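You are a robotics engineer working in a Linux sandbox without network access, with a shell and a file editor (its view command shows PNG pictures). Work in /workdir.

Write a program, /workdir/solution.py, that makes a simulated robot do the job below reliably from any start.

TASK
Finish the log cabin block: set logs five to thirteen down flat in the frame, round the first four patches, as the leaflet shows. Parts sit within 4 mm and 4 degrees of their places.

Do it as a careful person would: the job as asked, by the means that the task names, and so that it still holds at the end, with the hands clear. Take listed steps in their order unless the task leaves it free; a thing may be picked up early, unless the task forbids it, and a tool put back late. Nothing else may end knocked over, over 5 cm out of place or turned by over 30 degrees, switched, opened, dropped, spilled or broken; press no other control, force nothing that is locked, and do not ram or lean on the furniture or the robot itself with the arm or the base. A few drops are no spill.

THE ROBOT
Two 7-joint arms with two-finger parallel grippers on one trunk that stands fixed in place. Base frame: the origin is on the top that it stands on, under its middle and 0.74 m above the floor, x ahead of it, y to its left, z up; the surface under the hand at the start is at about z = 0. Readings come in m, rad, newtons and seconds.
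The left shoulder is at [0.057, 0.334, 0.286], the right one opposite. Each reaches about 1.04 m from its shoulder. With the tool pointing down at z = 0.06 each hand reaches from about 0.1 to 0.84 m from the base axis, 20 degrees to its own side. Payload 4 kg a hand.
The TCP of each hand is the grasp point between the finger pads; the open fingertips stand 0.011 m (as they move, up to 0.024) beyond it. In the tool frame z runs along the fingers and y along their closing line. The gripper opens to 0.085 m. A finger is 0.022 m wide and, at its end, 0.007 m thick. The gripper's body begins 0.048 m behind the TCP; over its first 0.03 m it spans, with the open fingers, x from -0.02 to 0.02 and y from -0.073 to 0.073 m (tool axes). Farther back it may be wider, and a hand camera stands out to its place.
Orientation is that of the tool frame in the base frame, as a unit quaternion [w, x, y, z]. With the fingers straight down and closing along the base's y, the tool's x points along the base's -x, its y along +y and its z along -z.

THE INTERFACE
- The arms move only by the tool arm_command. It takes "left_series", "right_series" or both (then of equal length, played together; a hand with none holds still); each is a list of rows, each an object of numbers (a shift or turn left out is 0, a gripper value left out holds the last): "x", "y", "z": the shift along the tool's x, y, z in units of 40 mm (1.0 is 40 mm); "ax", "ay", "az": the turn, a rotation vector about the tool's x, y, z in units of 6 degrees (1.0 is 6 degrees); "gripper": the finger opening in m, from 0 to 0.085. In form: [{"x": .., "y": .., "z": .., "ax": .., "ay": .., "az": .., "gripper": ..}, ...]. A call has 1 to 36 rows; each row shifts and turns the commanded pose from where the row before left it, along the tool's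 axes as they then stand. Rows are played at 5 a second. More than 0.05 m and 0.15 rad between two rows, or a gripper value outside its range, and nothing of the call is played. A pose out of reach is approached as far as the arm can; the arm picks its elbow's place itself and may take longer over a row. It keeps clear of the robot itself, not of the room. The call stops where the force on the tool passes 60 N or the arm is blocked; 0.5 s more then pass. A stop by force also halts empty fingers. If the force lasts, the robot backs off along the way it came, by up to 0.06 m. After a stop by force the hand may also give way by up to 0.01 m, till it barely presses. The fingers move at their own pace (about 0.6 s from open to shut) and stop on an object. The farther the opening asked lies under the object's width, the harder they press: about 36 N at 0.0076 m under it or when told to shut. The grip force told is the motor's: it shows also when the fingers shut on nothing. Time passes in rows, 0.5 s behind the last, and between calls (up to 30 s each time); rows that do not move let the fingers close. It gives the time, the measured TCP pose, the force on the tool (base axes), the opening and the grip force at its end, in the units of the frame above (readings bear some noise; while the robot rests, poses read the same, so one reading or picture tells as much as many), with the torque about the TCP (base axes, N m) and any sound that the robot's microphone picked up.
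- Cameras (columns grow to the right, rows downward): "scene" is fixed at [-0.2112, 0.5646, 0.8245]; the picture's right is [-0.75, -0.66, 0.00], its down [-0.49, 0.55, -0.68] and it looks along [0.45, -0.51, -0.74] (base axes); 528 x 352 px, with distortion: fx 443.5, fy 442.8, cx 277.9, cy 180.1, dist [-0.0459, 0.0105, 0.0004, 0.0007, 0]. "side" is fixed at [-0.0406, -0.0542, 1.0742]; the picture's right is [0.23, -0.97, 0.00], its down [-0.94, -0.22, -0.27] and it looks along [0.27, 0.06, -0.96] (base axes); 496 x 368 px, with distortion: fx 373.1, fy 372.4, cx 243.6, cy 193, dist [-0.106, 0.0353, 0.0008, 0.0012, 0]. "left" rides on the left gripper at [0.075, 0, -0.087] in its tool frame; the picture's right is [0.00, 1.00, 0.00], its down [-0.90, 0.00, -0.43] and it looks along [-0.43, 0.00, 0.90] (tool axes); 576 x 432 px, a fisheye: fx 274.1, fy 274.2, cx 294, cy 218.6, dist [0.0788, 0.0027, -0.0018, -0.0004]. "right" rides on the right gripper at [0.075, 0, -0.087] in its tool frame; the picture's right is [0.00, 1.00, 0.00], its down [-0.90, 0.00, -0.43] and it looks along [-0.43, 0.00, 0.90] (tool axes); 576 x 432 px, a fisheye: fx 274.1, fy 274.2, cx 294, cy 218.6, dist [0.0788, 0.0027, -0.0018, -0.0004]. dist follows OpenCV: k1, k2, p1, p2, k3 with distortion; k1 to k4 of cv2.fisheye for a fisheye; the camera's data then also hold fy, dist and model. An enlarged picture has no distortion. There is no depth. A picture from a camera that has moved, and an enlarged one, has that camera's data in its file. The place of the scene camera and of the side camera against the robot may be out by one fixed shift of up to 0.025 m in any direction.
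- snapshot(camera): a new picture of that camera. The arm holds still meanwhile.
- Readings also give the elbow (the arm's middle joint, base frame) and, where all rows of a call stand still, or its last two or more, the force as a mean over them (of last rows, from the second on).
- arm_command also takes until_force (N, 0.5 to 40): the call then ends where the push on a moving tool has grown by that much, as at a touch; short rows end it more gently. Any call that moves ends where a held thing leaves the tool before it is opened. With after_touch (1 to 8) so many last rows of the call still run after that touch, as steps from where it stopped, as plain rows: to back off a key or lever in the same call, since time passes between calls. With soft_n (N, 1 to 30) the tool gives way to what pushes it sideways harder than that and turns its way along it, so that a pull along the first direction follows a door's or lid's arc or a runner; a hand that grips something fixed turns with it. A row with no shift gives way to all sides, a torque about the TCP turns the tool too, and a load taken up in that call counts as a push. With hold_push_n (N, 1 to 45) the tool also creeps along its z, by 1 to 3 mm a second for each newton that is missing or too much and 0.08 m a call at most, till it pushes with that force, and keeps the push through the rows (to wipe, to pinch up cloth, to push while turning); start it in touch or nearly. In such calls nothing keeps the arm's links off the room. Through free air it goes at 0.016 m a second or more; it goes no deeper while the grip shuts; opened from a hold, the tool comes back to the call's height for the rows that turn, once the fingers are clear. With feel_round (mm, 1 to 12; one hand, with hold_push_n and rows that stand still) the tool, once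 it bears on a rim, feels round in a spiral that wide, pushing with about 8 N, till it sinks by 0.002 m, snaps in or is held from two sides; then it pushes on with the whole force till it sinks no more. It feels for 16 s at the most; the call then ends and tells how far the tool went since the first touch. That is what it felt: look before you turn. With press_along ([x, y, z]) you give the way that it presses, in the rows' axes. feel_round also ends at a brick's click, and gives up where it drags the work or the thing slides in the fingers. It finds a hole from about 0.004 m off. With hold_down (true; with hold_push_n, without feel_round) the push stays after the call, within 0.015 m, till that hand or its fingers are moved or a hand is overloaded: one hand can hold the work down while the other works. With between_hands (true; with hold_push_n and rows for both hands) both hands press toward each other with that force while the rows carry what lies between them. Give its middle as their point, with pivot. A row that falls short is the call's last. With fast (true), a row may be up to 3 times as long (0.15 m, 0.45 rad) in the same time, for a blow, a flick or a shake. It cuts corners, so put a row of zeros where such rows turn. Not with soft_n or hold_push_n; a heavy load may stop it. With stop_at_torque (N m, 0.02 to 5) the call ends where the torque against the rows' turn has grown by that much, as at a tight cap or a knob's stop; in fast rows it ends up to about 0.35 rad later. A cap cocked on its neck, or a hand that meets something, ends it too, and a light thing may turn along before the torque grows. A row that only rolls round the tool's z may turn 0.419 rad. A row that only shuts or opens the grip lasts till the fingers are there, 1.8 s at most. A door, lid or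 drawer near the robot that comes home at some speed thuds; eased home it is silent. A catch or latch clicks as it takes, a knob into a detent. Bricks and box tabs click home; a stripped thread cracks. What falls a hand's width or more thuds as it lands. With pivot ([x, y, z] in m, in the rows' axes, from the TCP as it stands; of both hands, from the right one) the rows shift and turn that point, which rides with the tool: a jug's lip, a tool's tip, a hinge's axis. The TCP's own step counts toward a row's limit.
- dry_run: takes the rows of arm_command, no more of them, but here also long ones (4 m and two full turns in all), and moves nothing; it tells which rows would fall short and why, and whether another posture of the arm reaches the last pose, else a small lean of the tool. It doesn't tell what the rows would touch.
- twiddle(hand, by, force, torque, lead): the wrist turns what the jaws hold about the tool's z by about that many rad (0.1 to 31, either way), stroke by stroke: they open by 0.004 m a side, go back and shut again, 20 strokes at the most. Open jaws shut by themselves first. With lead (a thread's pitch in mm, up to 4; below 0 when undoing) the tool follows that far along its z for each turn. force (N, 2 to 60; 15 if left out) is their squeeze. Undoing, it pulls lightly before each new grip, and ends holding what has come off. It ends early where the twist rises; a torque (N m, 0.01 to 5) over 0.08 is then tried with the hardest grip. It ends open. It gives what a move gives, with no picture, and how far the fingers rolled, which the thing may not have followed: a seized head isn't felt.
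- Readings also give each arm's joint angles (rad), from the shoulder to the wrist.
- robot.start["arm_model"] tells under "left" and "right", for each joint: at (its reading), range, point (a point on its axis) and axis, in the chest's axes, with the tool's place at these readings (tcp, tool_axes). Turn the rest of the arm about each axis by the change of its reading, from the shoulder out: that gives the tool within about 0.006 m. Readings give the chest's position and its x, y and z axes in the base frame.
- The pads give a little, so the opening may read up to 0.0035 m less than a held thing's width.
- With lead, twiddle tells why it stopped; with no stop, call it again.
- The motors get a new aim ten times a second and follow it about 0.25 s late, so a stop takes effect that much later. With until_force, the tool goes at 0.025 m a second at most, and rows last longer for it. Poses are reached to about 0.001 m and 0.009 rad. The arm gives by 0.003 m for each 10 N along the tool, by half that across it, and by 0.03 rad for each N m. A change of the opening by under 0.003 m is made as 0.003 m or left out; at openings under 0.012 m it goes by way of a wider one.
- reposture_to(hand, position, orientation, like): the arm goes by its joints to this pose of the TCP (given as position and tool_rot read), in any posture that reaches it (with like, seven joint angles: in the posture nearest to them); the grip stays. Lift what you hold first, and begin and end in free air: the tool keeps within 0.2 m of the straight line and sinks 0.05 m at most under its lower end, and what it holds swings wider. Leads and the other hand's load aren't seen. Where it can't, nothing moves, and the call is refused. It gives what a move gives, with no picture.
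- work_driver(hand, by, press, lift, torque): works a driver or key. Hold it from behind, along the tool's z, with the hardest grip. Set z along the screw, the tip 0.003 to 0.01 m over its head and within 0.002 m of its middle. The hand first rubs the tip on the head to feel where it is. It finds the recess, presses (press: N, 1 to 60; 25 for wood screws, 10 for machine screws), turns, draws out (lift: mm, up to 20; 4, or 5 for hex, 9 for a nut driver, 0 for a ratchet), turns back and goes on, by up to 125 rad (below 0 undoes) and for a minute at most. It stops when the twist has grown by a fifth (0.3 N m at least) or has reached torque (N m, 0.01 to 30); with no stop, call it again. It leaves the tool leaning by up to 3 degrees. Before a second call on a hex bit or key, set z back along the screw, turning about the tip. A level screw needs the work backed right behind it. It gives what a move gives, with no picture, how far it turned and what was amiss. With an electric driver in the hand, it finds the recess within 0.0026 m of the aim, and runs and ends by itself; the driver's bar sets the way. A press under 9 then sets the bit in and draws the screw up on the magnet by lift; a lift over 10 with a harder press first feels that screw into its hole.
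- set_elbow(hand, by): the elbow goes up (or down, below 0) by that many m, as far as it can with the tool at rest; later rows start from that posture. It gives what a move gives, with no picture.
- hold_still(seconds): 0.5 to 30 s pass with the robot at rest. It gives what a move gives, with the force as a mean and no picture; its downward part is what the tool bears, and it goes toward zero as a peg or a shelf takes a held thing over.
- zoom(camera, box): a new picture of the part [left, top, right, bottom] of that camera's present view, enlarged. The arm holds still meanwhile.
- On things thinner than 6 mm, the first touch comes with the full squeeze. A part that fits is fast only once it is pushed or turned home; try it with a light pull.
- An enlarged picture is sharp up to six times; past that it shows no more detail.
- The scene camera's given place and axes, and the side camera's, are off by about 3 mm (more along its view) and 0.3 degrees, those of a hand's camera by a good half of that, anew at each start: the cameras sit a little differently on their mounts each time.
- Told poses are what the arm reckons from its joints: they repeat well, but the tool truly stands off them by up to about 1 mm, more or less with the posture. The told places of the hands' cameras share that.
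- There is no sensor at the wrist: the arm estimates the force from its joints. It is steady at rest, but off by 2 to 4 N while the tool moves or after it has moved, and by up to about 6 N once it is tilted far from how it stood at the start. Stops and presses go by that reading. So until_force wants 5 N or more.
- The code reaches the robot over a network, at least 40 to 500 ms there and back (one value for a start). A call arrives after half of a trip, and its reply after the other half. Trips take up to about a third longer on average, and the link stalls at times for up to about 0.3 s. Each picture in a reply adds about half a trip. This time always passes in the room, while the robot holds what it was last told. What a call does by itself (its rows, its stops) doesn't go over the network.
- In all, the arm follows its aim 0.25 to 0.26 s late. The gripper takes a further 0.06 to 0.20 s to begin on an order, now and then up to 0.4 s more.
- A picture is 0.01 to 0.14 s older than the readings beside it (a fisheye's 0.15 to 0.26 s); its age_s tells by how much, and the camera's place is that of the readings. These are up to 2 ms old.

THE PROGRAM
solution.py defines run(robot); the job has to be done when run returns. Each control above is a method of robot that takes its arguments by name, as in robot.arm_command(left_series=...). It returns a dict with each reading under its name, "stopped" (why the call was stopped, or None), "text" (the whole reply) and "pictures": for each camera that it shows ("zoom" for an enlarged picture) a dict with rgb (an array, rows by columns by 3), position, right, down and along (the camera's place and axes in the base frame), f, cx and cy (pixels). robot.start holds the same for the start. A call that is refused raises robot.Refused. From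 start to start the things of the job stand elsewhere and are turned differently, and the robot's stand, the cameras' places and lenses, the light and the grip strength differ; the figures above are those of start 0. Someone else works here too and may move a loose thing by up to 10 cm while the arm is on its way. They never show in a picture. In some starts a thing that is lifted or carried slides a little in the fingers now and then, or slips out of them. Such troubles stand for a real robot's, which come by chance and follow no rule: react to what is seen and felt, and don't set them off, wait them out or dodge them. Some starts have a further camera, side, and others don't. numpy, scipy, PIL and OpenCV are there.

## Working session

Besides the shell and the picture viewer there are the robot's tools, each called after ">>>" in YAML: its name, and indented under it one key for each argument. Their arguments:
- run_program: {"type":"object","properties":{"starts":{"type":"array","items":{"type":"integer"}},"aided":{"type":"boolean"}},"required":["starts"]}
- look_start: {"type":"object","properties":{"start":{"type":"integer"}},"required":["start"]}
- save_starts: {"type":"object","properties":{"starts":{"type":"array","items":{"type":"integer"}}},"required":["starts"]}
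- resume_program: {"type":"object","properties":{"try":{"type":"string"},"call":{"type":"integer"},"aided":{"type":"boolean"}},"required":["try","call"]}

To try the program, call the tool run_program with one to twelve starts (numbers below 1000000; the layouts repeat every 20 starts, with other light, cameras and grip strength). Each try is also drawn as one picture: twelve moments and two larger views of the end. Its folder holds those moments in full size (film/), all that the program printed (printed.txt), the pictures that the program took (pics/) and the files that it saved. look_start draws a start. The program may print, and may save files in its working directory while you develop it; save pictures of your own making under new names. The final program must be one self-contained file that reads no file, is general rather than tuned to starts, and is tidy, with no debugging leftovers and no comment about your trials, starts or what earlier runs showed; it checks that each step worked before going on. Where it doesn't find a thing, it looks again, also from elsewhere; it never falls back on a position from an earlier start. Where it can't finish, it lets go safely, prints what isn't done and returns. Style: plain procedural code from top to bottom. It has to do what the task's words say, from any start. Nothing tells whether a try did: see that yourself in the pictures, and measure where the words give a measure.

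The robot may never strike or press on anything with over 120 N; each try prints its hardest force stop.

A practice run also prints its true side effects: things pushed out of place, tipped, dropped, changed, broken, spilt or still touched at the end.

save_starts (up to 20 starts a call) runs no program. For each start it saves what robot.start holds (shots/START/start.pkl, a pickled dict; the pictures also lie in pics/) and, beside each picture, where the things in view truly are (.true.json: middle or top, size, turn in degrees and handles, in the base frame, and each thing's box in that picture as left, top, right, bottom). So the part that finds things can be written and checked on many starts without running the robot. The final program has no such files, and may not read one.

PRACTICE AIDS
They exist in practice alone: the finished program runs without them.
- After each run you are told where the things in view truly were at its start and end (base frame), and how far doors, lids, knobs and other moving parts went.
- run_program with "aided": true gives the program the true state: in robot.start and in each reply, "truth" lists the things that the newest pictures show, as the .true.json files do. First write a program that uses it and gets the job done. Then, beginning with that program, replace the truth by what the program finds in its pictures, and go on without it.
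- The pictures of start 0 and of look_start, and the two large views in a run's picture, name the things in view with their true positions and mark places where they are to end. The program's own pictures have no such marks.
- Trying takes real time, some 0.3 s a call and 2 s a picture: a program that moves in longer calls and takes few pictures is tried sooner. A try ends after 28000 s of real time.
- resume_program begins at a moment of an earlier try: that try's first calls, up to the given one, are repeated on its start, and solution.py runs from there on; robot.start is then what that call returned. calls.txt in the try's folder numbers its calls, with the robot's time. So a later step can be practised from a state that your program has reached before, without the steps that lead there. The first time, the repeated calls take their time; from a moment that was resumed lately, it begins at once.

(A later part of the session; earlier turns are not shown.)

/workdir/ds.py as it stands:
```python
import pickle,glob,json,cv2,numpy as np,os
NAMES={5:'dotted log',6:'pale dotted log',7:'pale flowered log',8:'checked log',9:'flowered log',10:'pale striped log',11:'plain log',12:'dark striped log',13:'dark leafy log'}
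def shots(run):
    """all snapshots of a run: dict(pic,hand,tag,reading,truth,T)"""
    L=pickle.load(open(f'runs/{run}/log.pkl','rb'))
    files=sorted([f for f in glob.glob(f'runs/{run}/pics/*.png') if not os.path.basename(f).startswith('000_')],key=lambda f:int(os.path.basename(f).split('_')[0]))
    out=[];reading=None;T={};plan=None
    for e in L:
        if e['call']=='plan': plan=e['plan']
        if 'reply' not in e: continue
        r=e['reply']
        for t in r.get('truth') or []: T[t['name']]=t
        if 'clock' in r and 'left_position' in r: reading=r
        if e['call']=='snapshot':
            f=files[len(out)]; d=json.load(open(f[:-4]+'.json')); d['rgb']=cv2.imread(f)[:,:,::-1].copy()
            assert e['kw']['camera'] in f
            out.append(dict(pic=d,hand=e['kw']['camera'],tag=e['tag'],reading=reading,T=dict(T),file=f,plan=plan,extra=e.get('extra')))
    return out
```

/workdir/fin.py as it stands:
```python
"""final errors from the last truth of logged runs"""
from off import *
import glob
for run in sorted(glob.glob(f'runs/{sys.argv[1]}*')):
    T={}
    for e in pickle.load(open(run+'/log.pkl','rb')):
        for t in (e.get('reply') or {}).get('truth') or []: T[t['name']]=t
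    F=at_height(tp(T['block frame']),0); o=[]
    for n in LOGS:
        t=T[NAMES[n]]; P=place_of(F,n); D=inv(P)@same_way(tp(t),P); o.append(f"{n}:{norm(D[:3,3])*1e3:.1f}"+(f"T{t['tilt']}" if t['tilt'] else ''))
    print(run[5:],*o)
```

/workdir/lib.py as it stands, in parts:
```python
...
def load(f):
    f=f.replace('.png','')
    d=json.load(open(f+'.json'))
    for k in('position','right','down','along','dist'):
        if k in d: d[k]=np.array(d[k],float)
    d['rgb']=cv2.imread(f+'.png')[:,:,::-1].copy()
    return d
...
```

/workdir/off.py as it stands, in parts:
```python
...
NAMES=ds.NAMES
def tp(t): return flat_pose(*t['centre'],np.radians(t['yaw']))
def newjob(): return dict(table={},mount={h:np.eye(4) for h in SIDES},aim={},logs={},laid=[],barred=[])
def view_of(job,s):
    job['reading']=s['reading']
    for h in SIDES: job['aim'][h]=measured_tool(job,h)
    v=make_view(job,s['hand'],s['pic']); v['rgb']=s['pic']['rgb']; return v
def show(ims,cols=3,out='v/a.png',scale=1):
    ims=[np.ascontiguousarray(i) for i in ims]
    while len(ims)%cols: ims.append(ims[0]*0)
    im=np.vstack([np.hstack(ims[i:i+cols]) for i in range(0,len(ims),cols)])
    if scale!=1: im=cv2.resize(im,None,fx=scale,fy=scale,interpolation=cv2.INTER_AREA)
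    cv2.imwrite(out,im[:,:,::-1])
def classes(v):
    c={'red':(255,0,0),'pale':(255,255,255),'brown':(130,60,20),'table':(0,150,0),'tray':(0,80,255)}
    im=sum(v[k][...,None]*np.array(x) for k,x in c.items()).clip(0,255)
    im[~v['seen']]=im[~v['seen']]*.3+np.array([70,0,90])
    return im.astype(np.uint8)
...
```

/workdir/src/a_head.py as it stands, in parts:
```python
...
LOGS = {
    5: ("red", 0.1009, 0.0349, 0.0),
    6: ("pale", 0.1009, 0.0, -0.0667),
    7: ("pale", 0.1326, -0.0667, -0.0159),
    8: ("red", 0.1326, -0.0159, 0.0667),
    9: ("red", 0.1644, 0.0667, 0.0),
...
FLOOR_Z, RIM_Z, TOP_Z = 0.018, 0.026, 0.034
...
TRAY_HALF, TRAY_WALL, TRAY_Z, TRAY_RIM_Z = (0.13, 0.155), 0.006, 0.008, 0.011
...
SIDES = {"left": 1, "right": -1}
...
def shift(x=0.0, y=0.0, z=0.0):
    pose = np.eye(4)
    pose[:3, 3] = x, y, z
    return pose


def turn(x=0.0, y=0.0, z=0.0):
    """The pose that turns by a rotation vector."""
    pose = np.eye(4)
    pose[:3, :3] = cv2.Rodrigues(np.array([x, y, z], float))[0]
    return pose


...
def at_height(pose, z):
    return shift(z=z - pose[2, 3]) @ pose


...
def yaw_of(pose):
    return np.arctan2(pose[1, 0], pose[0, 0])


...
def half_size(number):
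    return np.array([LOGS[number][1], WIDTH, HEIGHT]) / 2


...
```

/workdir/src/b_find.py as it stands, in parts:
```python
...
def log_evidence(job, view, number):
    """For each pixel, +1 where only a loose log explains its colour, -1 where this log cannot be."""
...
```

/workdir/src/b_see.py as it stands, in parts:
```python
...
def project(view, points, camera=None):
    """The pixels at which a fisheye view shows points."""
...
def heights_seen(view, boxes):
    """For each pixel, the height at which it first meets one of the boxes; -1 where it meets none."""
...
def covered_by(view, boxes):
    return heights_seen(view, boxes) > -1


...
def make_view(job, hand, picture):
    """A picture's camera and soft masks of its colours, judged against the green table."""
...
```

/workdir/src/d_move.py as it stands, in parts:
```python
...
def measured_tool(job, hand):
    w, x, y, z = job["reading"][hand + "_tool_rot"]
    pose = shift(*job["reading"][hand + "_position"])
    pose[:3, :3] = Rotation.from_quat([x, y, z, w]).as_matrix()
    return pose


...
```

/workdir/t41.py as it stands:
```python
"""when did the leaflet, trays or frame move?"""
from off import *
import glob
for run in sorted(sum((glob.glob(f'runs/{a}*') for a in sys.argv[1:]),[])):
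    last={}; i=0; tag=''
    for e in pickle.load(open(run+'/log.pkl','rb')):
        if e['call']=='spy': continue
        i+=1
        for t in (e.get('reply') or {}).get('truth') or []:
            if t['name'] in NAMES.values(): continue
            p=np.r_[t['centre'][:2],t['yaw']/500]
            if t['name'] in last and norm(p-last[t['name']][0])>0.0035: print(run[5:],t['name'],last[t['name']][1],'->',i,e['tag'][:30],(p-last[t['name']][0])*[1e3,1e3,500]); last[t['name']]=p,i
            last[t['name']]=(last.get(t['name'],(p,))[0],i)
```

>>> run_program:
  starts: [62,63,64,65]
  aided: true

```text
start 62: the program ran to its end; ended at 842 s after 400 calls; force stops 0; side effects: none; picture: runs/019_start62/film.png
truly, at the start (base frame, m): block frame middle [0.32, -0.023, 0.017], turned -86.0 degrees; pale flowered log middle [0.082, 0.142, 0.008], turned -126.0 degrees; dark striped log middle [0.275, 0.244, 0.016], turned 88.0 degrees; dotted log middle [0.349, 0.266, 0.016], turned -89.0 degrees; pale striped log middle [0.603, 0.308, 0.008], turned 111.0 degrees; checked log middle [0.413, 0.226, 0.016], turned 75.0 degrees; flowered log middle [0.233, -0.369, 0.016], turned -71.0 degrees; pale dotted log middle [0.3, -0.331, 0.016], turned -89.0 degrees; dark leafy log middle [0.362, -0.337, 0.016], turned -88.0 degrees; plain log middle [0.424, -0.327, 0.016], turned -90.0 degrees; log cabin leaflet middle [0.629, -0.03, 0.133], turned -90.0 degrees; teal log tray middle [0.331, -0.334, 0.006], turned -88.0 degrees; blue log tray middle [0.349, 0.27, 0.006], turned -90.0 degrees
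truly, at the end (base frame, m): block frame middle [0.32, -0.023, 0.017], turned -86.0 degrees; pale flowered log middle [0.299, 0.042, 0.026], turned -176.0 degrees; dark striped log middle [0.417, 0.001, 0.026], turned 94.0 degrees; dotted log middle [0.322, -0.057, 0.026], turned -176.0 degrees; pale striped log middle [0.222, -0.03, 0.026], turned 94.0 degrees; checked log middle [0.385, -0.002, 0.026], turned 94.0 degrees; flowered log middle [0.325, -0.088, 0.026], turned 4.0 degrees; pale dotted log middle [0.254, -0.028, 0.026], turned -85.0 degrees; dark leafy log middle [0.327, -0.122, 0.026], turned 4.0 degrees; plain log middle [0.297, 0.074, 0.026], turned 4.0 degrees
real 1052

start 63: the program ran to its end; ended at 913 s after 411 calls; force stops 0; side effects: none; picture: runs/019_start63/film.png
truly, at the start (base frame, m): block frame middle [0.289, 0.104, 0.017], turned -90.0 degrees; pale flowered log middle [0.095, 0.133, 0.008], turned 109.0 degrees; dark striped log middle [0.237, 0.424, 0.016], turned -91.0 degrees; dotted log middle [0.299, 0.416, 0.016], turned -90.0 degrees; pale striped log middle [0.361, 0.424, 0.016], turned -92.0 degrees; checked log middle [0.423, 0.416, 0.016], turned -89.0 degrees; flowered log middle [0.199, -0.209, 0.016], turned -91.0 degrees; pale dotted log middle [0.261, -0.204, 0.016], turned -93.0 degrees; dark leafy log middle [0.323, -0.214, 0.016], turned -92.0 degrees; plain log middle [0.385, -0.209, 0.016], turned -94.0 degrees; log cabin leaflet middle [0.588, 0.106, 0.133], turned -90.0 degrees; teal log tray middle [0.292, -0.209, 0.006], turned -92.0 degrees; blue log tray middle [0.299, 0.42, 0.006], turned -90.0 degrees
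truly, at the end (base frame, m): block frame middle [0.289, 0.104, 0.017], turned -90.0 degrees; pale flowered log middle [0.273, 0.171, 0.026], turned 179.0 degrees; dark striped log middle [0.387, 0.118, 0.026], turned -90.0 degrees; dotted log middle [0.289, 0.069, 0.026], turned 179.0 degrees; pale striped log middle [0.19, 0.106, 0.026], turned -90.0 degrees; checked log middle [0.355, 0.119, 0.026], turned -90.0 degrees; flowered log middle [0.288, 0.037, 0.026], turned 0.0 degrees; pale dotted log middle [0.222, 0.105, 0.026], turned -91.0 degrees; dark leafy log middle [0.288, 0.005, 0.026], turned 0.0 degrees; plain log middle [0.273, 0.203, 0.026], turned -1.0 degrees
log 8 was moved
real 1082

start 64: the program ran to its end; ended at 1005 s after 473 calls; force stops 0; side effects: none; picture: runs/019_start64/film.png
truly, at the start (base frame, m): block frame middle [0.325, -0.027, 0.017], turned 90.0 degrees; pale flowered log middle [0.029, 0.156, 0.008], turned 102.0 degrees; dark striped log middle [0.287, 0.274, 0.016], turned -91.0 degrees; dotted log middle [0.359, 0.253, 0.016], turned 89.0 degrees; pale striped log middle [0.411, 0.274, 0.016], turned -92.0 degrees; checked log middle [0.473, 0.266, 0.016], turned -89.0 degrees; flowered log middle [0.082, -0.152, 0.008], turned -100.0 degrees; pale dotted log middle [0.318, -0.326, 0.016], turned -91.0 degrees; dark leafy log middle [0.38, -0.334, 0.016], turned -90.0 degrees; plain log middle [0.459, -0.306, 0.016], turned 87.0 degrees; blue log tray middle [0.349, 0.27, 0.006], turned -90.0 degrees; log cabin leaflet middle [0.636, -0.04, 0.133], turned -91.0 degrees; teal log tray middle [0.349, -0.33, 0.006], turned -90.0 degrees
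truly, at the end (base frame, m): block frame middle [0.325, -0.027, 0.017], turned 90.0 degrees; pale flowered log middle [0.34, -0.094, 0.026], turned 0.0 degrees; dark striped log middle [0.227, -0.043, 0.026], turned -91.0 degrees; dotted log middle [0.325, 0.008, 0.026], turned 0.0 degrees; pale striped log middle [0.423, -0.028, 0.026], turned -91.0 degrees; checked log middle [0.258, -0.043, 0.026], turned -91.0 degrees; flowered log middle [0.326, 0.04, 0.026], turned -1.0 degrees; pale dotted log middle [0.391, -0.028, 0.026], turned -91.0 degrees; dark leafy log middle [0.326, 0.071, 0.026], turned -1.0 degrees; plain log middle [0.34, -0.125, 0.026], turned 180.0 degrees
log 8 was not found
real 1260

start 65: the program ran to its end; ended at 789 s after 429 calls; force stops 0; side effects: none; picture: runs/019_start65/film.png
truly, at the start (base frame, m): block frame middle [0.318, -0.05, 0.017], turned -90.0 degrees; pale flowered log middle [0.223, 0.252, 0.016], turned -90.0 degrees; dark striped log middle [0.285, 0.258, 0.016], turned -93.0 degrees; dotted log middle [0.347, 0.248, 0.016], turned -91.0 degrees; pale striped log middle [0.409, 0.254, 0.016], turned -94.0 degrees; checked log middle [0.471, 0.244, 0.016], turned -91.0 degrees; flowered log middle [0.236, -0.368, 0.016], turned 81.0 degrees; pale dotted log middle [0.313, -0.273, 0.016], turned 94.0 degrees; dark leafy log middle [0.38, -0.334, 0.016], turned -89.0 degrees; plain log middle [0.442, -0.326, 0.016], turned -92.0 degrees; blue log tray middle [0.347, 0.252, 0.006], turned -92.0 degrees; log cabin leaflet middle [0.629, -0.007, 0.133], turned -88.0 degrees; teal log tray middle [0.349, -0.33, 0.006], turned -90.0 degrees
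truly, at the end (base frame, m): block frame middle [0.318, -0.05, 0.017], turned -90.0 degrees; pale flowered log middle [0.302, 0.016, 0.026], turned -179.0 degrees; dark striped log middle [0.417, -0.033, 0.026], turned -90.0 degrees; dotted log middle [0.319, -0.086, 0.026], turned -180.0 degrees; pale striped log middle [0.22, -0.051, 0.026], turned -89.0 degrees; checked log middle [0.386, -0.035, 0.026], turned -89.0 degrees; flowered log middle [0.32, -0.117, 0.026], turned 180.0 degrees; pale dotted log middle [0.252, -0.05, 0.026], turned 90.0 degrees; dark leafy log middle [0.319, -0.149, 0.026], turned 0.0 degrees; plain log middle [0.302, 0.048, 0.026], turned 1.0 degrees
real 1016
```

```bash
cd /workdir; python3 fin.py 019; python3 t41.py 019
```

```text
019_start62 5:0.9 6:0.6 7:0.6 8:0.6 9:1.6 10:0.2 11:0.3 12:1.3 13:0.9
019_start63 5:0.1 6:1.0 7:0.3 8:1.1 9:1.0 10:2.1 11:0.6 12:1.9 13:1.2
019_start64 5:0.1 6:1.2 7:0.9 8:0.3 9:1.0 10:1.1 11:1.0 12:0.4 13:1.1
019_start65 5:1.5 6:0.7 7:0.7 8:1.6 9:2.0 10:1.1 11:0.4 12:1.3 13:1.2
```

```bash
cd /workdir && python3 - <<'E'
from off import *
i=0;T={};pic=0
for e in pickle.load(open('runs/019_start64/log.pkl','rb')):
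    if e['call']=='spy':
        if e['tag']=='find_log' and e['args'][0]==8: print(i,pic,'find_log',round(e['result'][0],2),e['result'][1][:2,3]*1e3,np.degrees(yaw_of(e['result'][1])).round(),T[NAMES[8]]['centre'],T[NAMES[8]]['yaw'])
        continue
    i+=1; pic+=e['call']=='snapshot'
    for t in (e.get('reply') or {}).get('truth') or []: T[t['name']]=t
    if e['call']=='snapshot' and e['tag'].startswith('8'): print(i,pic-1,e['tag'],end='; ')
E
cat lib.py | head -40; cat off.py | head -40
```

```text
8 2 find_log 0.74 [ 383. -380.] 84.0 [0.473, 0.266, 0.016] -89.0
29 7 find_log 0.74 [  86. -170.] 72.0 [0.473, 0.266, 0.016] -89.0
50 12 find_log 0.74 [ 383. -380.] 84.0 [0.473, 0.266, 0.016] -89.0
89 20 find_log 0.75 [ 383. -383.] 84.0 [0.473, 0.266, 0.016] -89.0
127 28 find_log 0.74 [  86. -167.] 72.0 [0.473, 0.266, 0.016] -89.0
164 34 8 survey<seek; 166 35 8 survey<seek; 166 36 find_log 0.75 [ 377. -290.] 84.0 [0.473, 0.266, 0.016] -89.0
169 36 8 survey<seek; 174 37 8 survey<seek; 176 38 find_log 0.74 [ 383. -380.] 84.0 [0.473, 0.266, 0.016] -89.0
179 38 8 survey<seek; 184 39 8 survey<seek; 186 40 find_log 0.74 [ 383. -380.] 84.0 [0.473, 0.266, 0.016] -89.0
193 40 8 inspect<seek; 196 41 8 inspect<seek; 204 42 8 inspect<seek; 207 43 8 inspect<seek; 215 44 8 inspect<seek; 218 45 8 inspect<seek; 226 46 8 inspect<seek; 229 47 8 inspect<seek; 234 48 8 survey<seek; 236 49 8 survey<seek; 236 50 find_log 0.76 [ 377. -290.] 84.0 [0.473, 0.266, 0.016] -89.0
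239 50 8 survey<seek; 244 51 8 survey<seek; 246 52 find_log 0.74 [464. 262.] 92.0 [0.473, 0.266, 0.016] -89.0
251 52 8 approach; 256 53 8 grasp<transfer; 261 54 8 transfer; 265 55 8 line_up<transfer; 274 56 8 inspect<transfer; 277 57 8 inspect<transfer; import numpy as np, cv2, json, glob
from scipy.spatial.transform import Rotation as Rot
from scipy.ndimage import map_coordinates
np.set_printoptions(precision=4,suppress=True,linewidth=160)
def load(f):
    f=f.replace('.png','')
    d=json.load(open(f+'.json'))
    for k in('position','right','down','along','dist'):
        if k in d: d[k]=np.array(d[k],float)
    d['rgb']=cv2.imread(f+'.png')[:,:,::-1].copy()
    return d
def project(pic,P,corr=None):
    A=np.array([pic['right'],pic['down'],pic['along']])
    q=(np.asarray(P)-pic['position'])@A.T
    if corr is not None:
        q=(q-corr[:3])@Rot.from_rotvec(corr[3:6]).as_matrix()
    x,y,z=q[...,0],q[...,1],q[...,2]
    m=pic.get('model')
    if m=='fisheye':
        r=np.hypot(x,y)+1e-12; t=np.arctan2(r,z); k=pic['dist']
        d=t*(1+k[0]*t**2+k[1]*t**4+k[2]*t**6+k[3]*t**8)/r
        u,v=x*d,y*d
    else:
        u,v=x/z,y/z
        if m:
            k1,k2,p1,p2,k3=pic['dist']; r2=u*u+v*v; g=1+k1*r2+k2*r2**2+k3*r2**3
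            u,v=u*g+2*p1*u*v+p2*(r2+2*u*u), v*g+p1*(r2+2*v*v)+2*p2*u*v
    return np.stack([pic['f']*u+pic['cx'],pic.get('fy',pic['f'])*v+pic['cy']],-1)
def ortho(pic,c,yaw,half,z,res,corr=None):
    g=np.arange(-half,half,res)
    U,V=np.meshgrid(g,-g)
    P=np.stack([c[0]+U*np.cos(yaw)-V*np.sin(yaw),c[1]+U*np.sin(yaw)+V*np.cos(yaw),U*0+z],-1)
    uv=project(pic,P,corr).astype(np.float32)
    return cv2.remap(pic['rgb'],uv[...,0],uv[...,1],cv2.INTER_CUBIC)
import ds,time,sys,pickle
for f in('a_head','b_see','b_find','b_fit','c_plan'):
    try: exec(open(f'src/{f}.py').read())
    except FileNotFoundError: pass
exec(open('src/d_move.py').read())
np.set_printoptions(precision=2,suppress=True,linewidth=170)
NAMES=ds.NAMES
def tp(t): return flat_pose(*t['centre'],np.radians(t['yaw']))
def newjob(): return dict(table={},mount={h:np.eye(4) for h in SIDES},aim={},logs={},laid=[],barred=[])
def view_of(job,s):
    job['reading']=s['reading']
    for h in SIDES: job['aim'][h]=measured_tool(job,h)
    v=make_view(job,s['hand'],s['pic']); v['rgb']=s['pic']['rgb']; return v
def show(ims,cols=3,out='v/a.png',scale=1):
    ims=[np.ascontiguousarray(i) for i in ims]
    while len(ims)%cols: ims.append(ims[0]*0)
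    im=np.vstack([np.hstack(ims[i:i+cols]) for i in range(0,len(ims),cols)])
    if scale!=1: im=cv2.resize(im,None,fx=scale,fy=scale,interpolation=cv2.INTER_AREA)
    cv2.imwrite(out,im[:,:,::-1])
def classes(v):
    c={'red':(255,0,0),'pale':(255,255,255),'brown':(130,60,20),'table':(0,150,0),'tray':(0,80,255)}
    im=sum(v[k][...,None]*np.array(x) for k,x in c.items()).clip(0,255)
    im[~v['seen']]=im[~v['seen']]*.3+np.array([70,0,90])
    return im.astype(np.uint8)
def draw(v,pose,half,col,im=None):
    im=v['rgb'].copy() if im is None else im
    m,e,a,b=box_edges(half,0.004); eye=transform(inv(pose),v['camera'][:3,3])
    vis=(((eye-m)*a).sum(1)>0)|(((eye-m)*b).sum(1)>0)
    for p in project(v,transform(pose,m[vis])): cv2.circle(im,tuple((p*16).round().astype(int).tolist()),10,col,-1,cv2.LINE_AA,4)
    return im
def state(job,s,n):
    T=s['T']; job['laid']=[k for k in LOGS if k!=n and abs(T[NAMES[k]]['centre'][2]-0.026)<0.002 and norm(place_of(tp(T['block frame']),k)[:2,3]-T[NAMES[k]]['centre'][:2])<0.005]
    job['logs']={k:tp(T[NAMES[k]]) for k in LOGS if k!=n and k not in job['laid']}
    if norm(job['frame'][:2,3]-T['block frame']['centre'][:2])>0.003: job['frame']=at_height(tp(T['block frame']),0)
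RUNS=['010_start40','010_start41','010_start43','010_start44','010_start46','010_start47']
def err(A,B,p=2*np.pi):
    D=inv(A)@B
    if p<4 and D[0,0]<0: D=D@turn(z=np.pi)
    return np.r_[D[:3,3]*1e3,np.degrees(rotation_vector(D))]
def setup(run):
```

```bash
cd /workdir && sed -n 40,80p off.py; cat ds.py
```

```text
def setup(run):
    S=ds.shots(run); job=newjob(); V=[view_of(job,s) for s in S[:2]]
    job['frame']=find_frame(V,np.eye(4))[1]; job['leaflet']=find_leaflet(V); job['walls']=find_walls(V); job['trays']=find_trays(V); job['cal']={}
    for h in SIDES:
        C=[view_of(job,s) for s in S if s['tag']=='cal' and s['hand']==h]
        F,M,q=fit_frame(C,job['frame'],[],0.002); job['mount'][h]=M
        C=[view_of(job,s) for s in S if s['tag']=='cal' and s['hand']==h]
        job['frame']=F=with_pink_patch_toward_y(C[0],F,np.eye(4)); job['cal'][h]=F,q,C
    return S,job
import pickle,glob,json,cv2,numpy as np,os
NAMES={5:'dotted log',6:'pale dotted log',7:'pale flowered log',8:'checked log',9:'flowered log',10:'pale striped log',11:'plain log',12:'dark striped log',13:'dark leafy log'}
def shots(run):
    """all snapshots of a run: dict(pic,hand,tag,reading,truth,T)"""
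    L=pickle.load(open(f'runs/{run}/log.pkl','rb'))
    files=sorted([f for f in glob.glob(f'runs/{run}/pics/*.png') if not os.path.basename(f).startswith('000_')],key=lambda f:int(os.path.basename(f).split('_')[0]))
    out=[];reading=None;T={};plan=None
    for e in L:
        if e['call']=='plan': plan=e['plan']
        if 'reply' not in e: continue
        r=e['reply']
        for t in r.get('truth') or []: T[t['name']]=t
        if 'clock' in r and 'left_position' in r: reading=r
        if e['call']=='snapshot':
            f=files[len(out)]; d=json.load(open(f[:-4]+'.json')); d['rgb']=cv2.imread(f)[:,:,::-1].copy()
            assert e['kw']['camera'] in f
            out.append(dict(pic=d,hand=e['kw']['camera'],tag=e['tag'],reading=reading,T=dict(T),file=f,plan=plan,extra=e.get('extra')))
    return out
```

```bash
cd /workdir && cat >> off.py <<'E'
def job_view(s):
    import copy
    job=copy.deepcopy(s['extra']); return job,view_of(job,s)
E
cat > t42.py <<'E'
from off import *
S=ds.shots('019_start64'); s=S[34]; job,v=job_view(s)
print(job['logs'].keys(),job['laid'],job['leaflet'][:2,3])
ev=log_evidence(job,v,8)
p=project(v,np.array(s['T'][NAMES[8]]['centre'])).astype(int); print(p)
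cr=lambda im:cv2.resize(im[max(p[1]-60,0):p[1]+60,p[0]-80:p[0]+80],(480,360),interpolation=cv2.INTER_NEAREST)
show([cr(v['rgb']),cr(classes(v)),cr(np.dstack([((ev+1)*127).astype(np.uint8)]*3))],3)
m=covered_by(v,[(tp(s['T'][NAMES[8]]),half_size(8)*[.9,.7,.5])]); print(np.percentile(v['tones'][m],[5,50,95],axis=0))
E
python3 t42.py
```

```text
dict_keys([10, 12, 13, 11, 9]) [5, 6, 7] [ 0.54 -0.04]
[355 148]
[[ 0.48  0.28 -0.16]
 [ 0.51  0.31 -0.11]
 [ 0.54  0.34 -0.07]]
```

View /workdir/v/a.png

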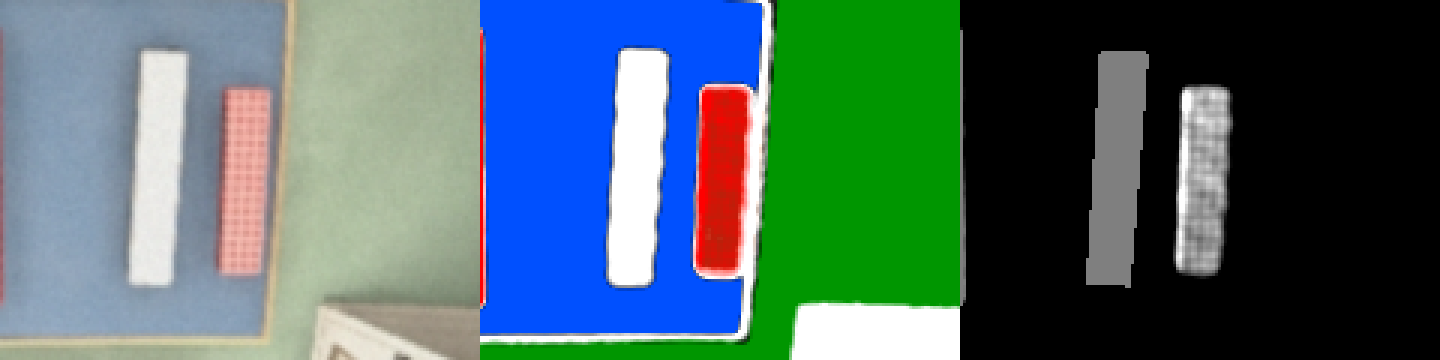

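>>> save_starts:
  starts: [100,101,102,103,104,105,106,107,108,109,110,111,112,113,114,115,116,117,118,119]

```text
shots/100: start.pkl, pics/000_scene.true.json, pics/000_right.true.json, pics/000_left.true.json, pics/000_side.true.json
shots/101: start.pkl, pics/000_scene.true.json, pics/000_right.true.json, pics/000_left.true.json, pics/000_side.true.json
shots/102: start.pkl, pics/000_scene.true.json, pics/000_right.true.json, pics/000_left.true.json, pics/000_side.true.json
shots/103: start.pkl, pics/000_scene.true.json, pics/000_right.true.json, pics/000_left.true.json, pics/000_side.true.json
shots/104: start.pkl, pics/000_scene.true.json, pics/000_right.true.json, pics/000_left.true.json, pics/000_side.true.json
shots/105: start.pkl, pics/000_scene.true.json, pics/000_right.true.json, pics/000_left.true.json, pics/000_side.true.json
shots/106: start.pkl, pics/000_scene.true.json, pics/000_right.true.json, pics/000_left.true.json, pics/000_side.true.json
shots/107: start.pkl, pics/000_scene.true.json, pics/000_right.true.json, pics/000_left.true.json, pics/000_side.true.json
shots/108: start.pkl, pics/000_scene.true.json, pics/000_right.true.json, pics/000_left.true.json, pics/000_side.true.json
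shots/109: start.pkl, pics/000_scene.true.json, pics/000_right.true.json, pics/000_left.true.json, pics/000_side.true.json
shots/110: start.pkl, pics/000_scene.true.json, pics/000_right.true.json, pics/000_left.true.json, pics/000_side.true.json
shots/111: start.pkl, pics/000_scene.true.json, pics/000_right.true.json, pics/000_left.true.json, pics/000_side.true.json
shots/112: start.pkl, pics/000_scene.true.json, pics/000_right.true.json, pics/000_left.true.json, pics/000_side.true.json
shots/113: start.pkl, pics/000_scene.true.json, pics/000_right.true.json, pics/000_left.true.json, pics/000_side.true.json
shots/114: start.pkl, pics/000_scene.true.json, pics/000_right.true.json, pics/000_left.true.json, pics/000_side.true.json
shots/115: start.pkl, pics/000_scene.true.json, pics/000_right.true.json, pics/000_left.true.json, pics/000_side.true.json
shots/116: start.pkl, pics/000_scene.true.json, pics/000_right.true.json, pics/000_left.true.json, pics/000_side.true.json
shots/117: start.pkl, pics/000_scene.true.json, pics/000_right.true.json, pics/000_left.true.json, pics/000_side.true.json
shots/118: start.pkl, pics/000_scene.true.json, pics/000_right.true.json, pics/000_left.true.json, pics/000_side.true.json
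shots/119: start.pkl, pics/000_scene.true.json, pics/000_right.true.json, pics/000_left.true.json, pics/000_side.true.json
```

```bash
cd /workdir && ls shots | tr '\n' ' '; ls shots/100 shots/100/pics; head -c 700 shots/100/pics/000_left.true.json
```

```text
0 1 10 100 101 102 103 104 105 106 107 108 109 11 110 111 112 113 114 115 116 117 118 119 12 13 14 15 16 17 18 19 2 3 4 5 6 7 8 9 shots/100:
pics
start.pkl

shots/100/pics:
000_left.json
000_left.png
000_left.true.json
000_right.json
000_right.png
000_right.true.json
000_scene.json
000_scene.png
000_scene.true.json
000_side.json
000_side.png
000_side.true.json
{"time_s": 0.0, "things": [{"name": "block frame", "centre": [0.314, 0.064, 0.017], "size": [0.263, 0.263, 0.034], "yaw": -88.0, "tilt": 0, "foot_top_z": [0.0, 0.034], "box": [-11, -55, 228, 180]}, {"name": "pale flowered log", "centre": [0.225, 0.366, 0.016], "size": [0.133, 0.031, 0.016], "yaw": -88.0, "tilt": 0, "foot_top_z": [0.008, 0.024], "box": [276, -33, 393, 3]}, {"name": "dark striped log", "centre": [0.287, 0.374, 0.016], "size": [0.196, 0.031, 0.016], "yaw": -91.0, "tilt": 0, "foot_top_z": [0.008, 0.024], "box": [255, 16, 421, 55]}, {"name": "dotted log", "centre": [0.349, 0.366, 0.016], "size": [0.101, 0.031, 0.016], "yaw": -90.0, "tilt": 0, "foot_top_z": [0.008, 0.024], "box": 
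```

```bash
cd /workdir && cat > t43.py <<'E'
"""tones of each thing, per start and hand, from the saved start pictures"""
from off import *
import glob,json,os
rows=[]
for d in sorted(glob.glob('shots/*'),key=lambda d:int(d[6:])):
    st=pickle.load(open(d+'/start.pkl','rb')); job=newjob(); job['reading']=st
    for h in SIDES: job['aim'][h]=measured_tool(job,h)
    for h in SIDES:
        v=make_view(job,h,st['pictures'][h]); T={t['name']:t for t in json.load(open(f'{d}/pics/000_{h}.true.json'))['things']}
        r=dict(start=int(d[6:]),hand=h,table=job['table'][h])
        def med(m): 
            m=m&v['seen']; return np.median(v['tones'][m],axis=0) if m.sum()>60 else np.full(3,np.nan)
        for n in LOGS:
            t=T.get(NAMES[n]); r[n]=med(covered_by(v,[(tp(t)@shift(z=0.008),half_size(n)*[.85,.6,.01])])) if t else np.full(3,np.nan)
        t=T.get('block frame'); r['rim']=r['floor']=r['centre']=np.full(3,np.nan)
        if t:
            F=at_height(tp(t),0)
            r['rim']=med(covered_by(v,[(F@turn(z=q*np.pi/2)@shift(0.1233,0,RIM_Z),np.array([.003,.1,1e-4])) for q in range(4)]))
            r['floor']=med(covered_by(v,[(F@turn(z=q*np.pi/2)@shift(0.098,0,FLOOR_Z),np.array([.006,.08,1e-4])) for q in range(4)]))
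            r['centre']=med(covered_by(v,[(F@shift(0,0,TOP_Z),np.array([.012,.012,1e-4]))]))
        for k in('blue','teal'):
            t=T.get(k+' log tray'); r[k]=med(covered_by(v,[(at_height(tp(t),TRAY_Z),np.array([.11,.11,1e-4]))])&(v['tones'][...,1]<-0.03)) if t else np.full(3,np.nan)
        rows.append(r)
pickle.dump(rows,open('tones.pkl','wb'))
for k in ['table',*LOGS,'rim','floor','centre','blue','teal']:
    a=np.array([r[k] for r in rows]); a=a[~np.isnan(a[:,0])]
    print(k,len(a),*[np.percentile(a[:,c],[0,5,50,95,100]) for c in range(3)])
E
python3 t43.py
```

```text
table 80 [-0.32 -0.3  -0.25 -0.2  -0.19] [-0.23 -0.11  0.05  0.11  0.14] [4.55 4.75 4.97 5.2  5.24]
5 59 [1.11 1.17 1.27 1.4  1.48] [0.75 0.82 0.92 1.   1.03] [-1.01 -0.93 -0.7  -0.38 -0.31]
6 54 [0.2  0.2  0.25 0.26 0.27] [-0.13  0.05  0.11  0.13  0.14] [0.22 0.24 0.42 0.55 0.62]
7 8 [0.21 0.21 0.23 0.26 0.27] [0.07 0.08 0.1  0.11 0.11] [0.27 0.28 0.38 0.54 0.54]
8 65 [0.24 0.6  0.75 0.79 0.81] [0.12 0.4  0.56 0.6  0.61] [-0.28 -0.22 -0.09  0.16  0.34]
9 26 [0.94 1.04 1.22 1.36 1.43] [0.68 0.75 0.88 0.95 0.98] [-0.94 -0.83 -0.74 -0.61 -0.43]
10 62 [0.16 0.19 0.23 0.26 0.3 ] [-0.09 -0.04  0.1   0.13  0.21] [0.2  0.27 0.42 0.62 0.68]
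11 76 [0.16 0.19 0.23 0.25 0.25] [-0.13 -0.02  0.1   0.12  0.12] [0.15 0.2  0.43 0.56 0.61]
12 46 [1.1  1.16 1.28 1.32 1.34] [0.78 0.84 0.93 0.97 0.99] [-1.13 -1.11 -0.95 -0.67 -0.59]
13 72 [1.13 1.17 1.28 1.36 1.38] [0.85 0.85 0.94 1.   1.01] [-1.25 -1.16 -1.03 -0.9  -0.83]
rim 80 [0.28 0.29 0.31 0.34 0.35] [0.36 0.39 0.44 0.5  0.53] [-0.67 -0.56 -0.4  -0.19 -0.1 ]
floor 80 [0.19 0.2  0.25 0.27 0.3 ] [-0.14 -0.05  0.05  0.07  0.15] [0.27 0.33 0.45 0.61 0.66]
centre 78 [0.83 1.01 1.13 1.21 1.27] [0.59 0.8  0.9  0.96 1.03] [-0.79 -0.74 -0.56 -0.33 -0.22]
blue 77 [0.23 0.23 0.26 0.28 0.29] [-0.39 -0.38 -0.36 -0.34 -0.32] [-0.44 -0.38 -0.26 -0.02  0.05]
teal 80 [-0.2  -0.18 -0.15 -0.13 -0.12] [-0.35 -0.35 -0.33 -0.3  -0.27] [-0.55 -0.46 -0.27 -0.1  -0.02]
```

```bash
cd /workdir && python3 - <<'E'
from off import *
rows=pickle.load(open('tones.pkl','rb'))
print('8:',[(r['start'],r['hand'],r[8].round(2).tolist()) for r in rows if r[8][0]<0.66])
print('pale:',[(r['start'],r['hand'],r[11].round(2).tolist(),r['table'].round(2).tolist()) for r in rows if r[11][1]<0.04])
print('tab:',[(r['start'],r['hand'],r['table'].round(2).tolist()) for r in rows if r['table'][1]<-0.08])
E
```

```text
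8: [(0, 'left', [0.6299999952316284, 0.44999998807907104, -0.15000000596046448]), (2, 'left', [0.6399999856948853, 0.44999998807907104, -0.15000000596046448]), (2, 'right', [0.6000000238418579, 0.38999998569488525, 0.05000000074505806]), (7, 'right', [0.23999999463558197, 0.11999999731779099, 0.3400000035762787]), (16, 'left', [0.6000000238418579, 0.4099999964237213, -0.10000000149011612]), (19, 'left', [0.6499999761581421, 0.44999998807907104, -0.09000000357627869]), (106, 'right', [0.47999998927116394, 0.3499999940395355, 0.20000000298023224]), (113, 'right', [0.6200000047683716, 0.4000000059604645, 0.15000000596046448]), (115, 'right', [0.5799999833106995, 0.41999998688697815, 0.18000000715255737])]
pale: [(0, 'left', [0.1599999964237213, 0.029999999329447746, 0.3100000023841858], [-0.23000000417232513, 0.09000000357627869, 5.21999979019165]), (3, 'right', [0.23000000417232513, 0.0, 0.49000000953674316], [-0.2800000011920929, 0.05999999865889549, 5.039999961853027]), (6, 'right', [0.25, -0.03999999910593033, 0.4699999988079071], [-0.2800000011920929, 0.07000000029802322, 5.079999923706055]), (103, 'left', [0.18000000715255737, -0.05000000074505806, 0.3799999952316284], [-0.2199999988079071, 0.10999999940395355, 5.150000095367432]), (103, 'right', [0.1899999976158142, -0.05000000074505806, 0.44999998807907104], [-0.20999999344348907, 0.11999999731779099, 5.039999961853027]), (108, 'left', [0.1599999964237213, 0.0, 0.4300000071525574], [-0.2199999988079071, 0.11999999731779099, 5.090000152587891]), (118, 'left', [0.2199999988079071, -0.009999999776482582, 0.550000011920929], [-0.30000001192092896, 0.07999999821186066, 4.989999771118164]), (118, 'right', [0.23999999463558197, -0.12999999523162842, 0.44999998807907104], [-0.25999999046325684, 0.14000000059604645, 5.110000133514404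])]
tab: [(11, 'right', [-0.27000001072883606, -0.10000000149011612, 5.019999980926514]), (107, 'left', [-0.30000001192092896, -0.10999999940395355, 5.03000020980835]), (110, 'left', [-0.23000000417232513, -0.12999999523162842, 5.019999980926514]), (110, 'right', [-0.25, -0.10999999940395355, 4.889999866485596]), (115, 'left', [-0.23999999463558197, -0.11999999731779099, 5.0]), (115, 'right', [-0.25, -0.23000000417232513, 4.929999828338623])]
```

```bash
cd /workdir && python3 - <<'E'
from off import *
ims=[cv2.imread(f'shots/{s}/pics/000_{h}.png')[:,:,::-1] for s,h in((7,'right'),(106,'right'),(118,'right'),(115,'right'),(103,'left'),(16,'left'))]
show(ims,3,scale=0.8)
E
```

```text
(no output)
```

View /workdir/v/a.png

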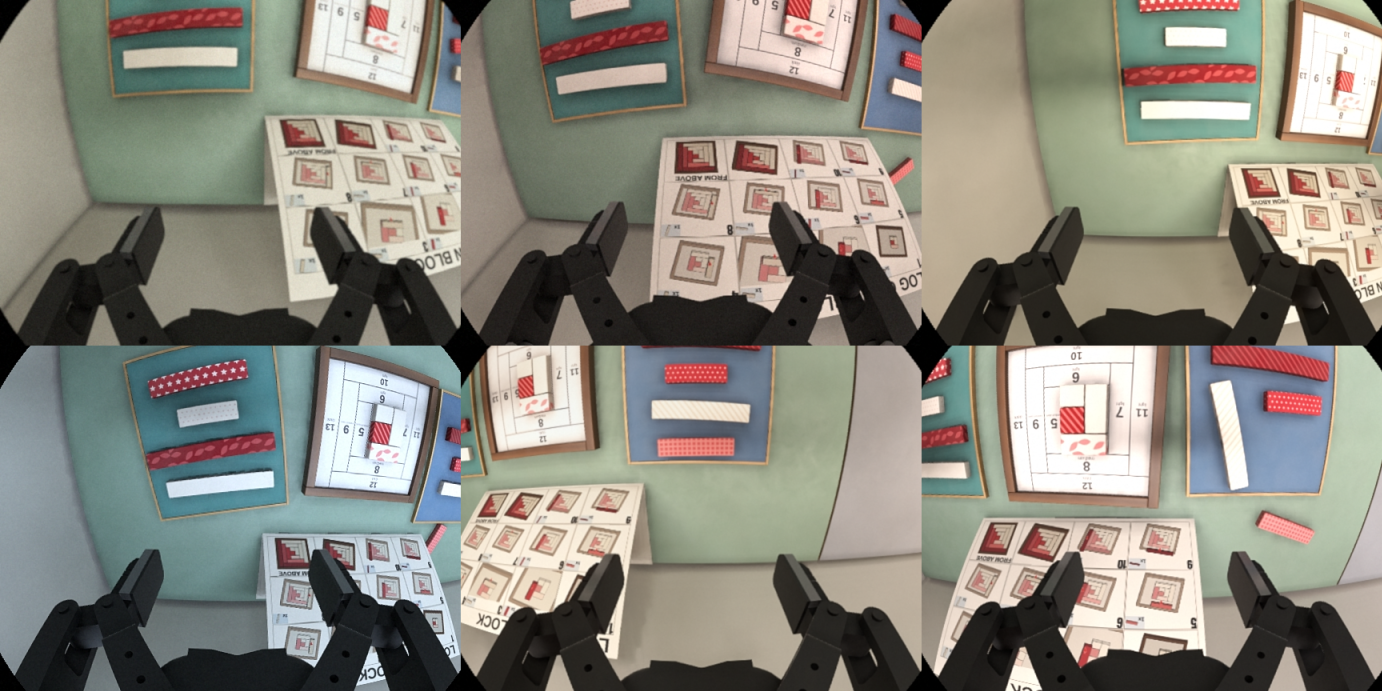

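```bash
cd /workdir && cat > t44.py <<'E'
"""collect per-snapshot pixel tones on each visible flat log"""
from off import *
import glob,os
out=[]
for run in sorted(glob.glob('runs/01[0-59]*')+glob.glob('runs/02*')):
    run=run[5:]
    if not os.path.exists(f'runs/{run}/log.pkl'): continue
    try: S=ds.shots(run)
    except Exception as ex: print(run,ex); continue
    job=newjob()
    for k,s in enumerate(S):
        if k>1 and k%3: continue
        if not s['T'] or s['reading'] is None: continue
        v=view_of(job,s); T=s['T']
        if not all(NAMES[n] in T for n in LOGS): continue
        B={n:(tp(T[NAMES[n]]),half_size(n)) for n in LOGS}
        H=heights_seen(v,B.values())
        for n in LOGS:
            t=T[NAMES[n]]
            if t['tilt'] not in(0,180): continue
            box=(tp(t)@shift(z=0.008),half_size(n)*[.9,.7,.001]); h=heights_seen(v,[box]); m=(h>-1)
            if m.sum()<150: continue
            ok=m&v['seen']&(H<h+0.002)
            if ok.sum()<0.6*m.sum(): continue
            idx=np.random.default_rng(0).choice(ok.sum(),150)
            out.append(dict(run=run,k=k,n=n,d=norm(v['camera'][:3,3]-t['centre']),tones=v['tones'][ok][idx],table=job['table'][s['hand']],pale=v['pale'][ok].mean(),red=v['red'][ok].mean()))
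pickle.dump(out,open('logtones.pkl','wb'))
for n in LOGS:
    a=np.array([o[LOGS[n][0]] for o in out if o['n']==n]); print(n,len(a),np.percentile(a,[0,1,5,25,50]))
E
time python3 t44.py
```

```text
5 754 [0.   0.44 0.97 0.99 1.  ]
6 725 [0.   0.37 0.98 1.   1.  ]
7 719 [0.   0.73 0.94 1.   1.  ]
8 652 [0.   0.04 0.57 0.98 1.  ]
9 655 [0.   0.05 0.87 0.9  0.94]
10 525 [0.   0.25 0.87 1.   1.  ]
11 627 [0.02 0.39 0.9  1.   1.  ]
12 720 [0.   0.23 0.85 1.   1.  ]
13 685 [0.   0.18 0.71 1.   1.  ]
real	1m45.879s
user	1m37.534s
sys	0m1.833s
```

```bash
cd /workdir && python3 - <<'E'
from off import *
O=pickle.load(open('logtones.pkl','rb'))
for n,c in((8,'red'),(9,'red'),(5,'red'),(7,'pale'),(11,'pale'),(10,'pale'),(6,'pale')):
    L=[o for o in O if o['n']==n and o[c]<(0.85 if n!=9 else .8) and o['d']<0.55]
    L=[o for o in L if np.std(o['tones'][:,2])<(0.12 if n in(8,10,11,6) else .5)]
    L.sort(key=lambda o:o[c]); print(n,len(L))
    for o in L[:9 if n==8 else 4]: print('   ',o['run'],o['k'],round(o['d'],2),round(float(o[c]),2),np.median(o['tones'],0),o['tones'].std(0))
E
```

```text
8 48
    010_start46 48 0.41 0.0 [ 0.15  0.05 -1.72] [0.04 0.02 0.05]
    013_start49 15 0.45 0.0 [ 0.19  0.13 -1.48] [0.03 0.01 0.02]
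    014_start57 33 0.44 0.0 [ 0.2   0.13 -1.36] [0.03 0.03 0.02]
    015_start61 93 0.42 0.0 [ 0.2   0.03 -1.09] [0.03 0.02 0.03]
    019_start62 9 0.43 0.0 [0.33 0.11 0.17] [0.03 0.03 0.04]
    019_start62 66 0.24 0.26 [0.37 0.16 0.13] [0.09 0.08 0.1 ]
    019_start62 81 0.19 0.27 [0.38 0.16 0.13] [0.11 0.09 0.11]
    014_start54 81 0.24 0.32 [0.4  0.2  0.07] [0.1  0.09 0.11]
    014_start54 156 0.26 0.39 [0.43 0.24 0.04] [0.1  0.09 0.11]
9 15
    010_start47 57 0.49 0.0 [ 0.17  0.03 -1.51] [0.04 0.02 0.08]
    011_start43 69 0.5 0.0 [ 0.25  0.09 -1.74] [0.02 0.02 0.14]
    013_start45 45 0.47 0.0 [ 0.17  0.06 -1.48] [0.02 0.01 0.02]
    013_start51 21 0.36 0.0 [ 0.23  0.18 -1.46] [0.03 0.02 0.09]
5 10
    010_start47 57 0.46 0.0 [ 0.18  0.05 -1.51] [0.04 0.02 0.11]
    011_start43 69 0.47 0.0 [ 0.25  0.09 -1.75] [0.03 0.03 0.13]
    015_start58 117 0.44 0.0 [ 0.16  0.07 -1.49] [0.02 0.02 0.1 ]
    015_start58 138 0.42 0.0 [ 0.11  0.09 -1.58] [0.03 0.02 0.03]
7 15
    010_start40 24 0.42 0.0 [ 0.17  0.09 -1.54] [0.02 0.02 0.02]
    014_start54 156 0.21 0.68 [ 0.25 -0.14  0.32] [0.01 0.01 0.  ]
    014_start54 129 0.25 0.7 [ 0.25 -0.14  0.32] [0.01 0.01 0.  ]
    014_start54 165 0.25 0.72 [ 0.24 -0.14  0.32] [0.01 0.01 0.  ]
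11 0
10 5
    011_start43 69 0.44 0.0 [ 0.27  0.14 -1.84] [0.02 0.02 0.05]
    013_start48 66 0.44 0.0 [ 0.19  0.11 -1.46] [0.02 0.01 0.02]
    013_start48 72 0.42 0.0 [ 0.19  0.13 -1.45] [0.02 0.01 0.03]
    014_start54 3 0.39 0.84 [ 0.22 -0.12  0.32] [0.01 0.01 0.  ]
6 6
    011_start43 69 0.43 0.0 [ 0.27  0.12 -1.72] [0.02 0.02 0.03]
    013_start48 84 0.44 0.0 [ 0.15  0.09 -1.76] [0.04 0.02 0.11]
    019_start63 48 0.44 0.0 [ 0.16  0.11 -1.85] [0.04 0.02 0.04]
    014_start54 129 0.24 0.73 [ 0.25 -0.14  0.32] [0.02 0.02 0.  ]
```

```bash
cd /workdir && python3 - <<'E'
from off import *
A=ds.shots('019_start62'); B=ds.shots('014_start54')
show([A[9]['pic']['rgb'],A[66]['pic']['rgb'],B[81]['pic']['rgb'],B[156]['pic']['rgb']],2)
print(A[9]['tag'],A[66]['tag'],B[81]['tag'],B[156]['tag'])
E
```

```text
None calibrate 11 inspect<transfer 9 inspect<slide 10 inspect<topple
```

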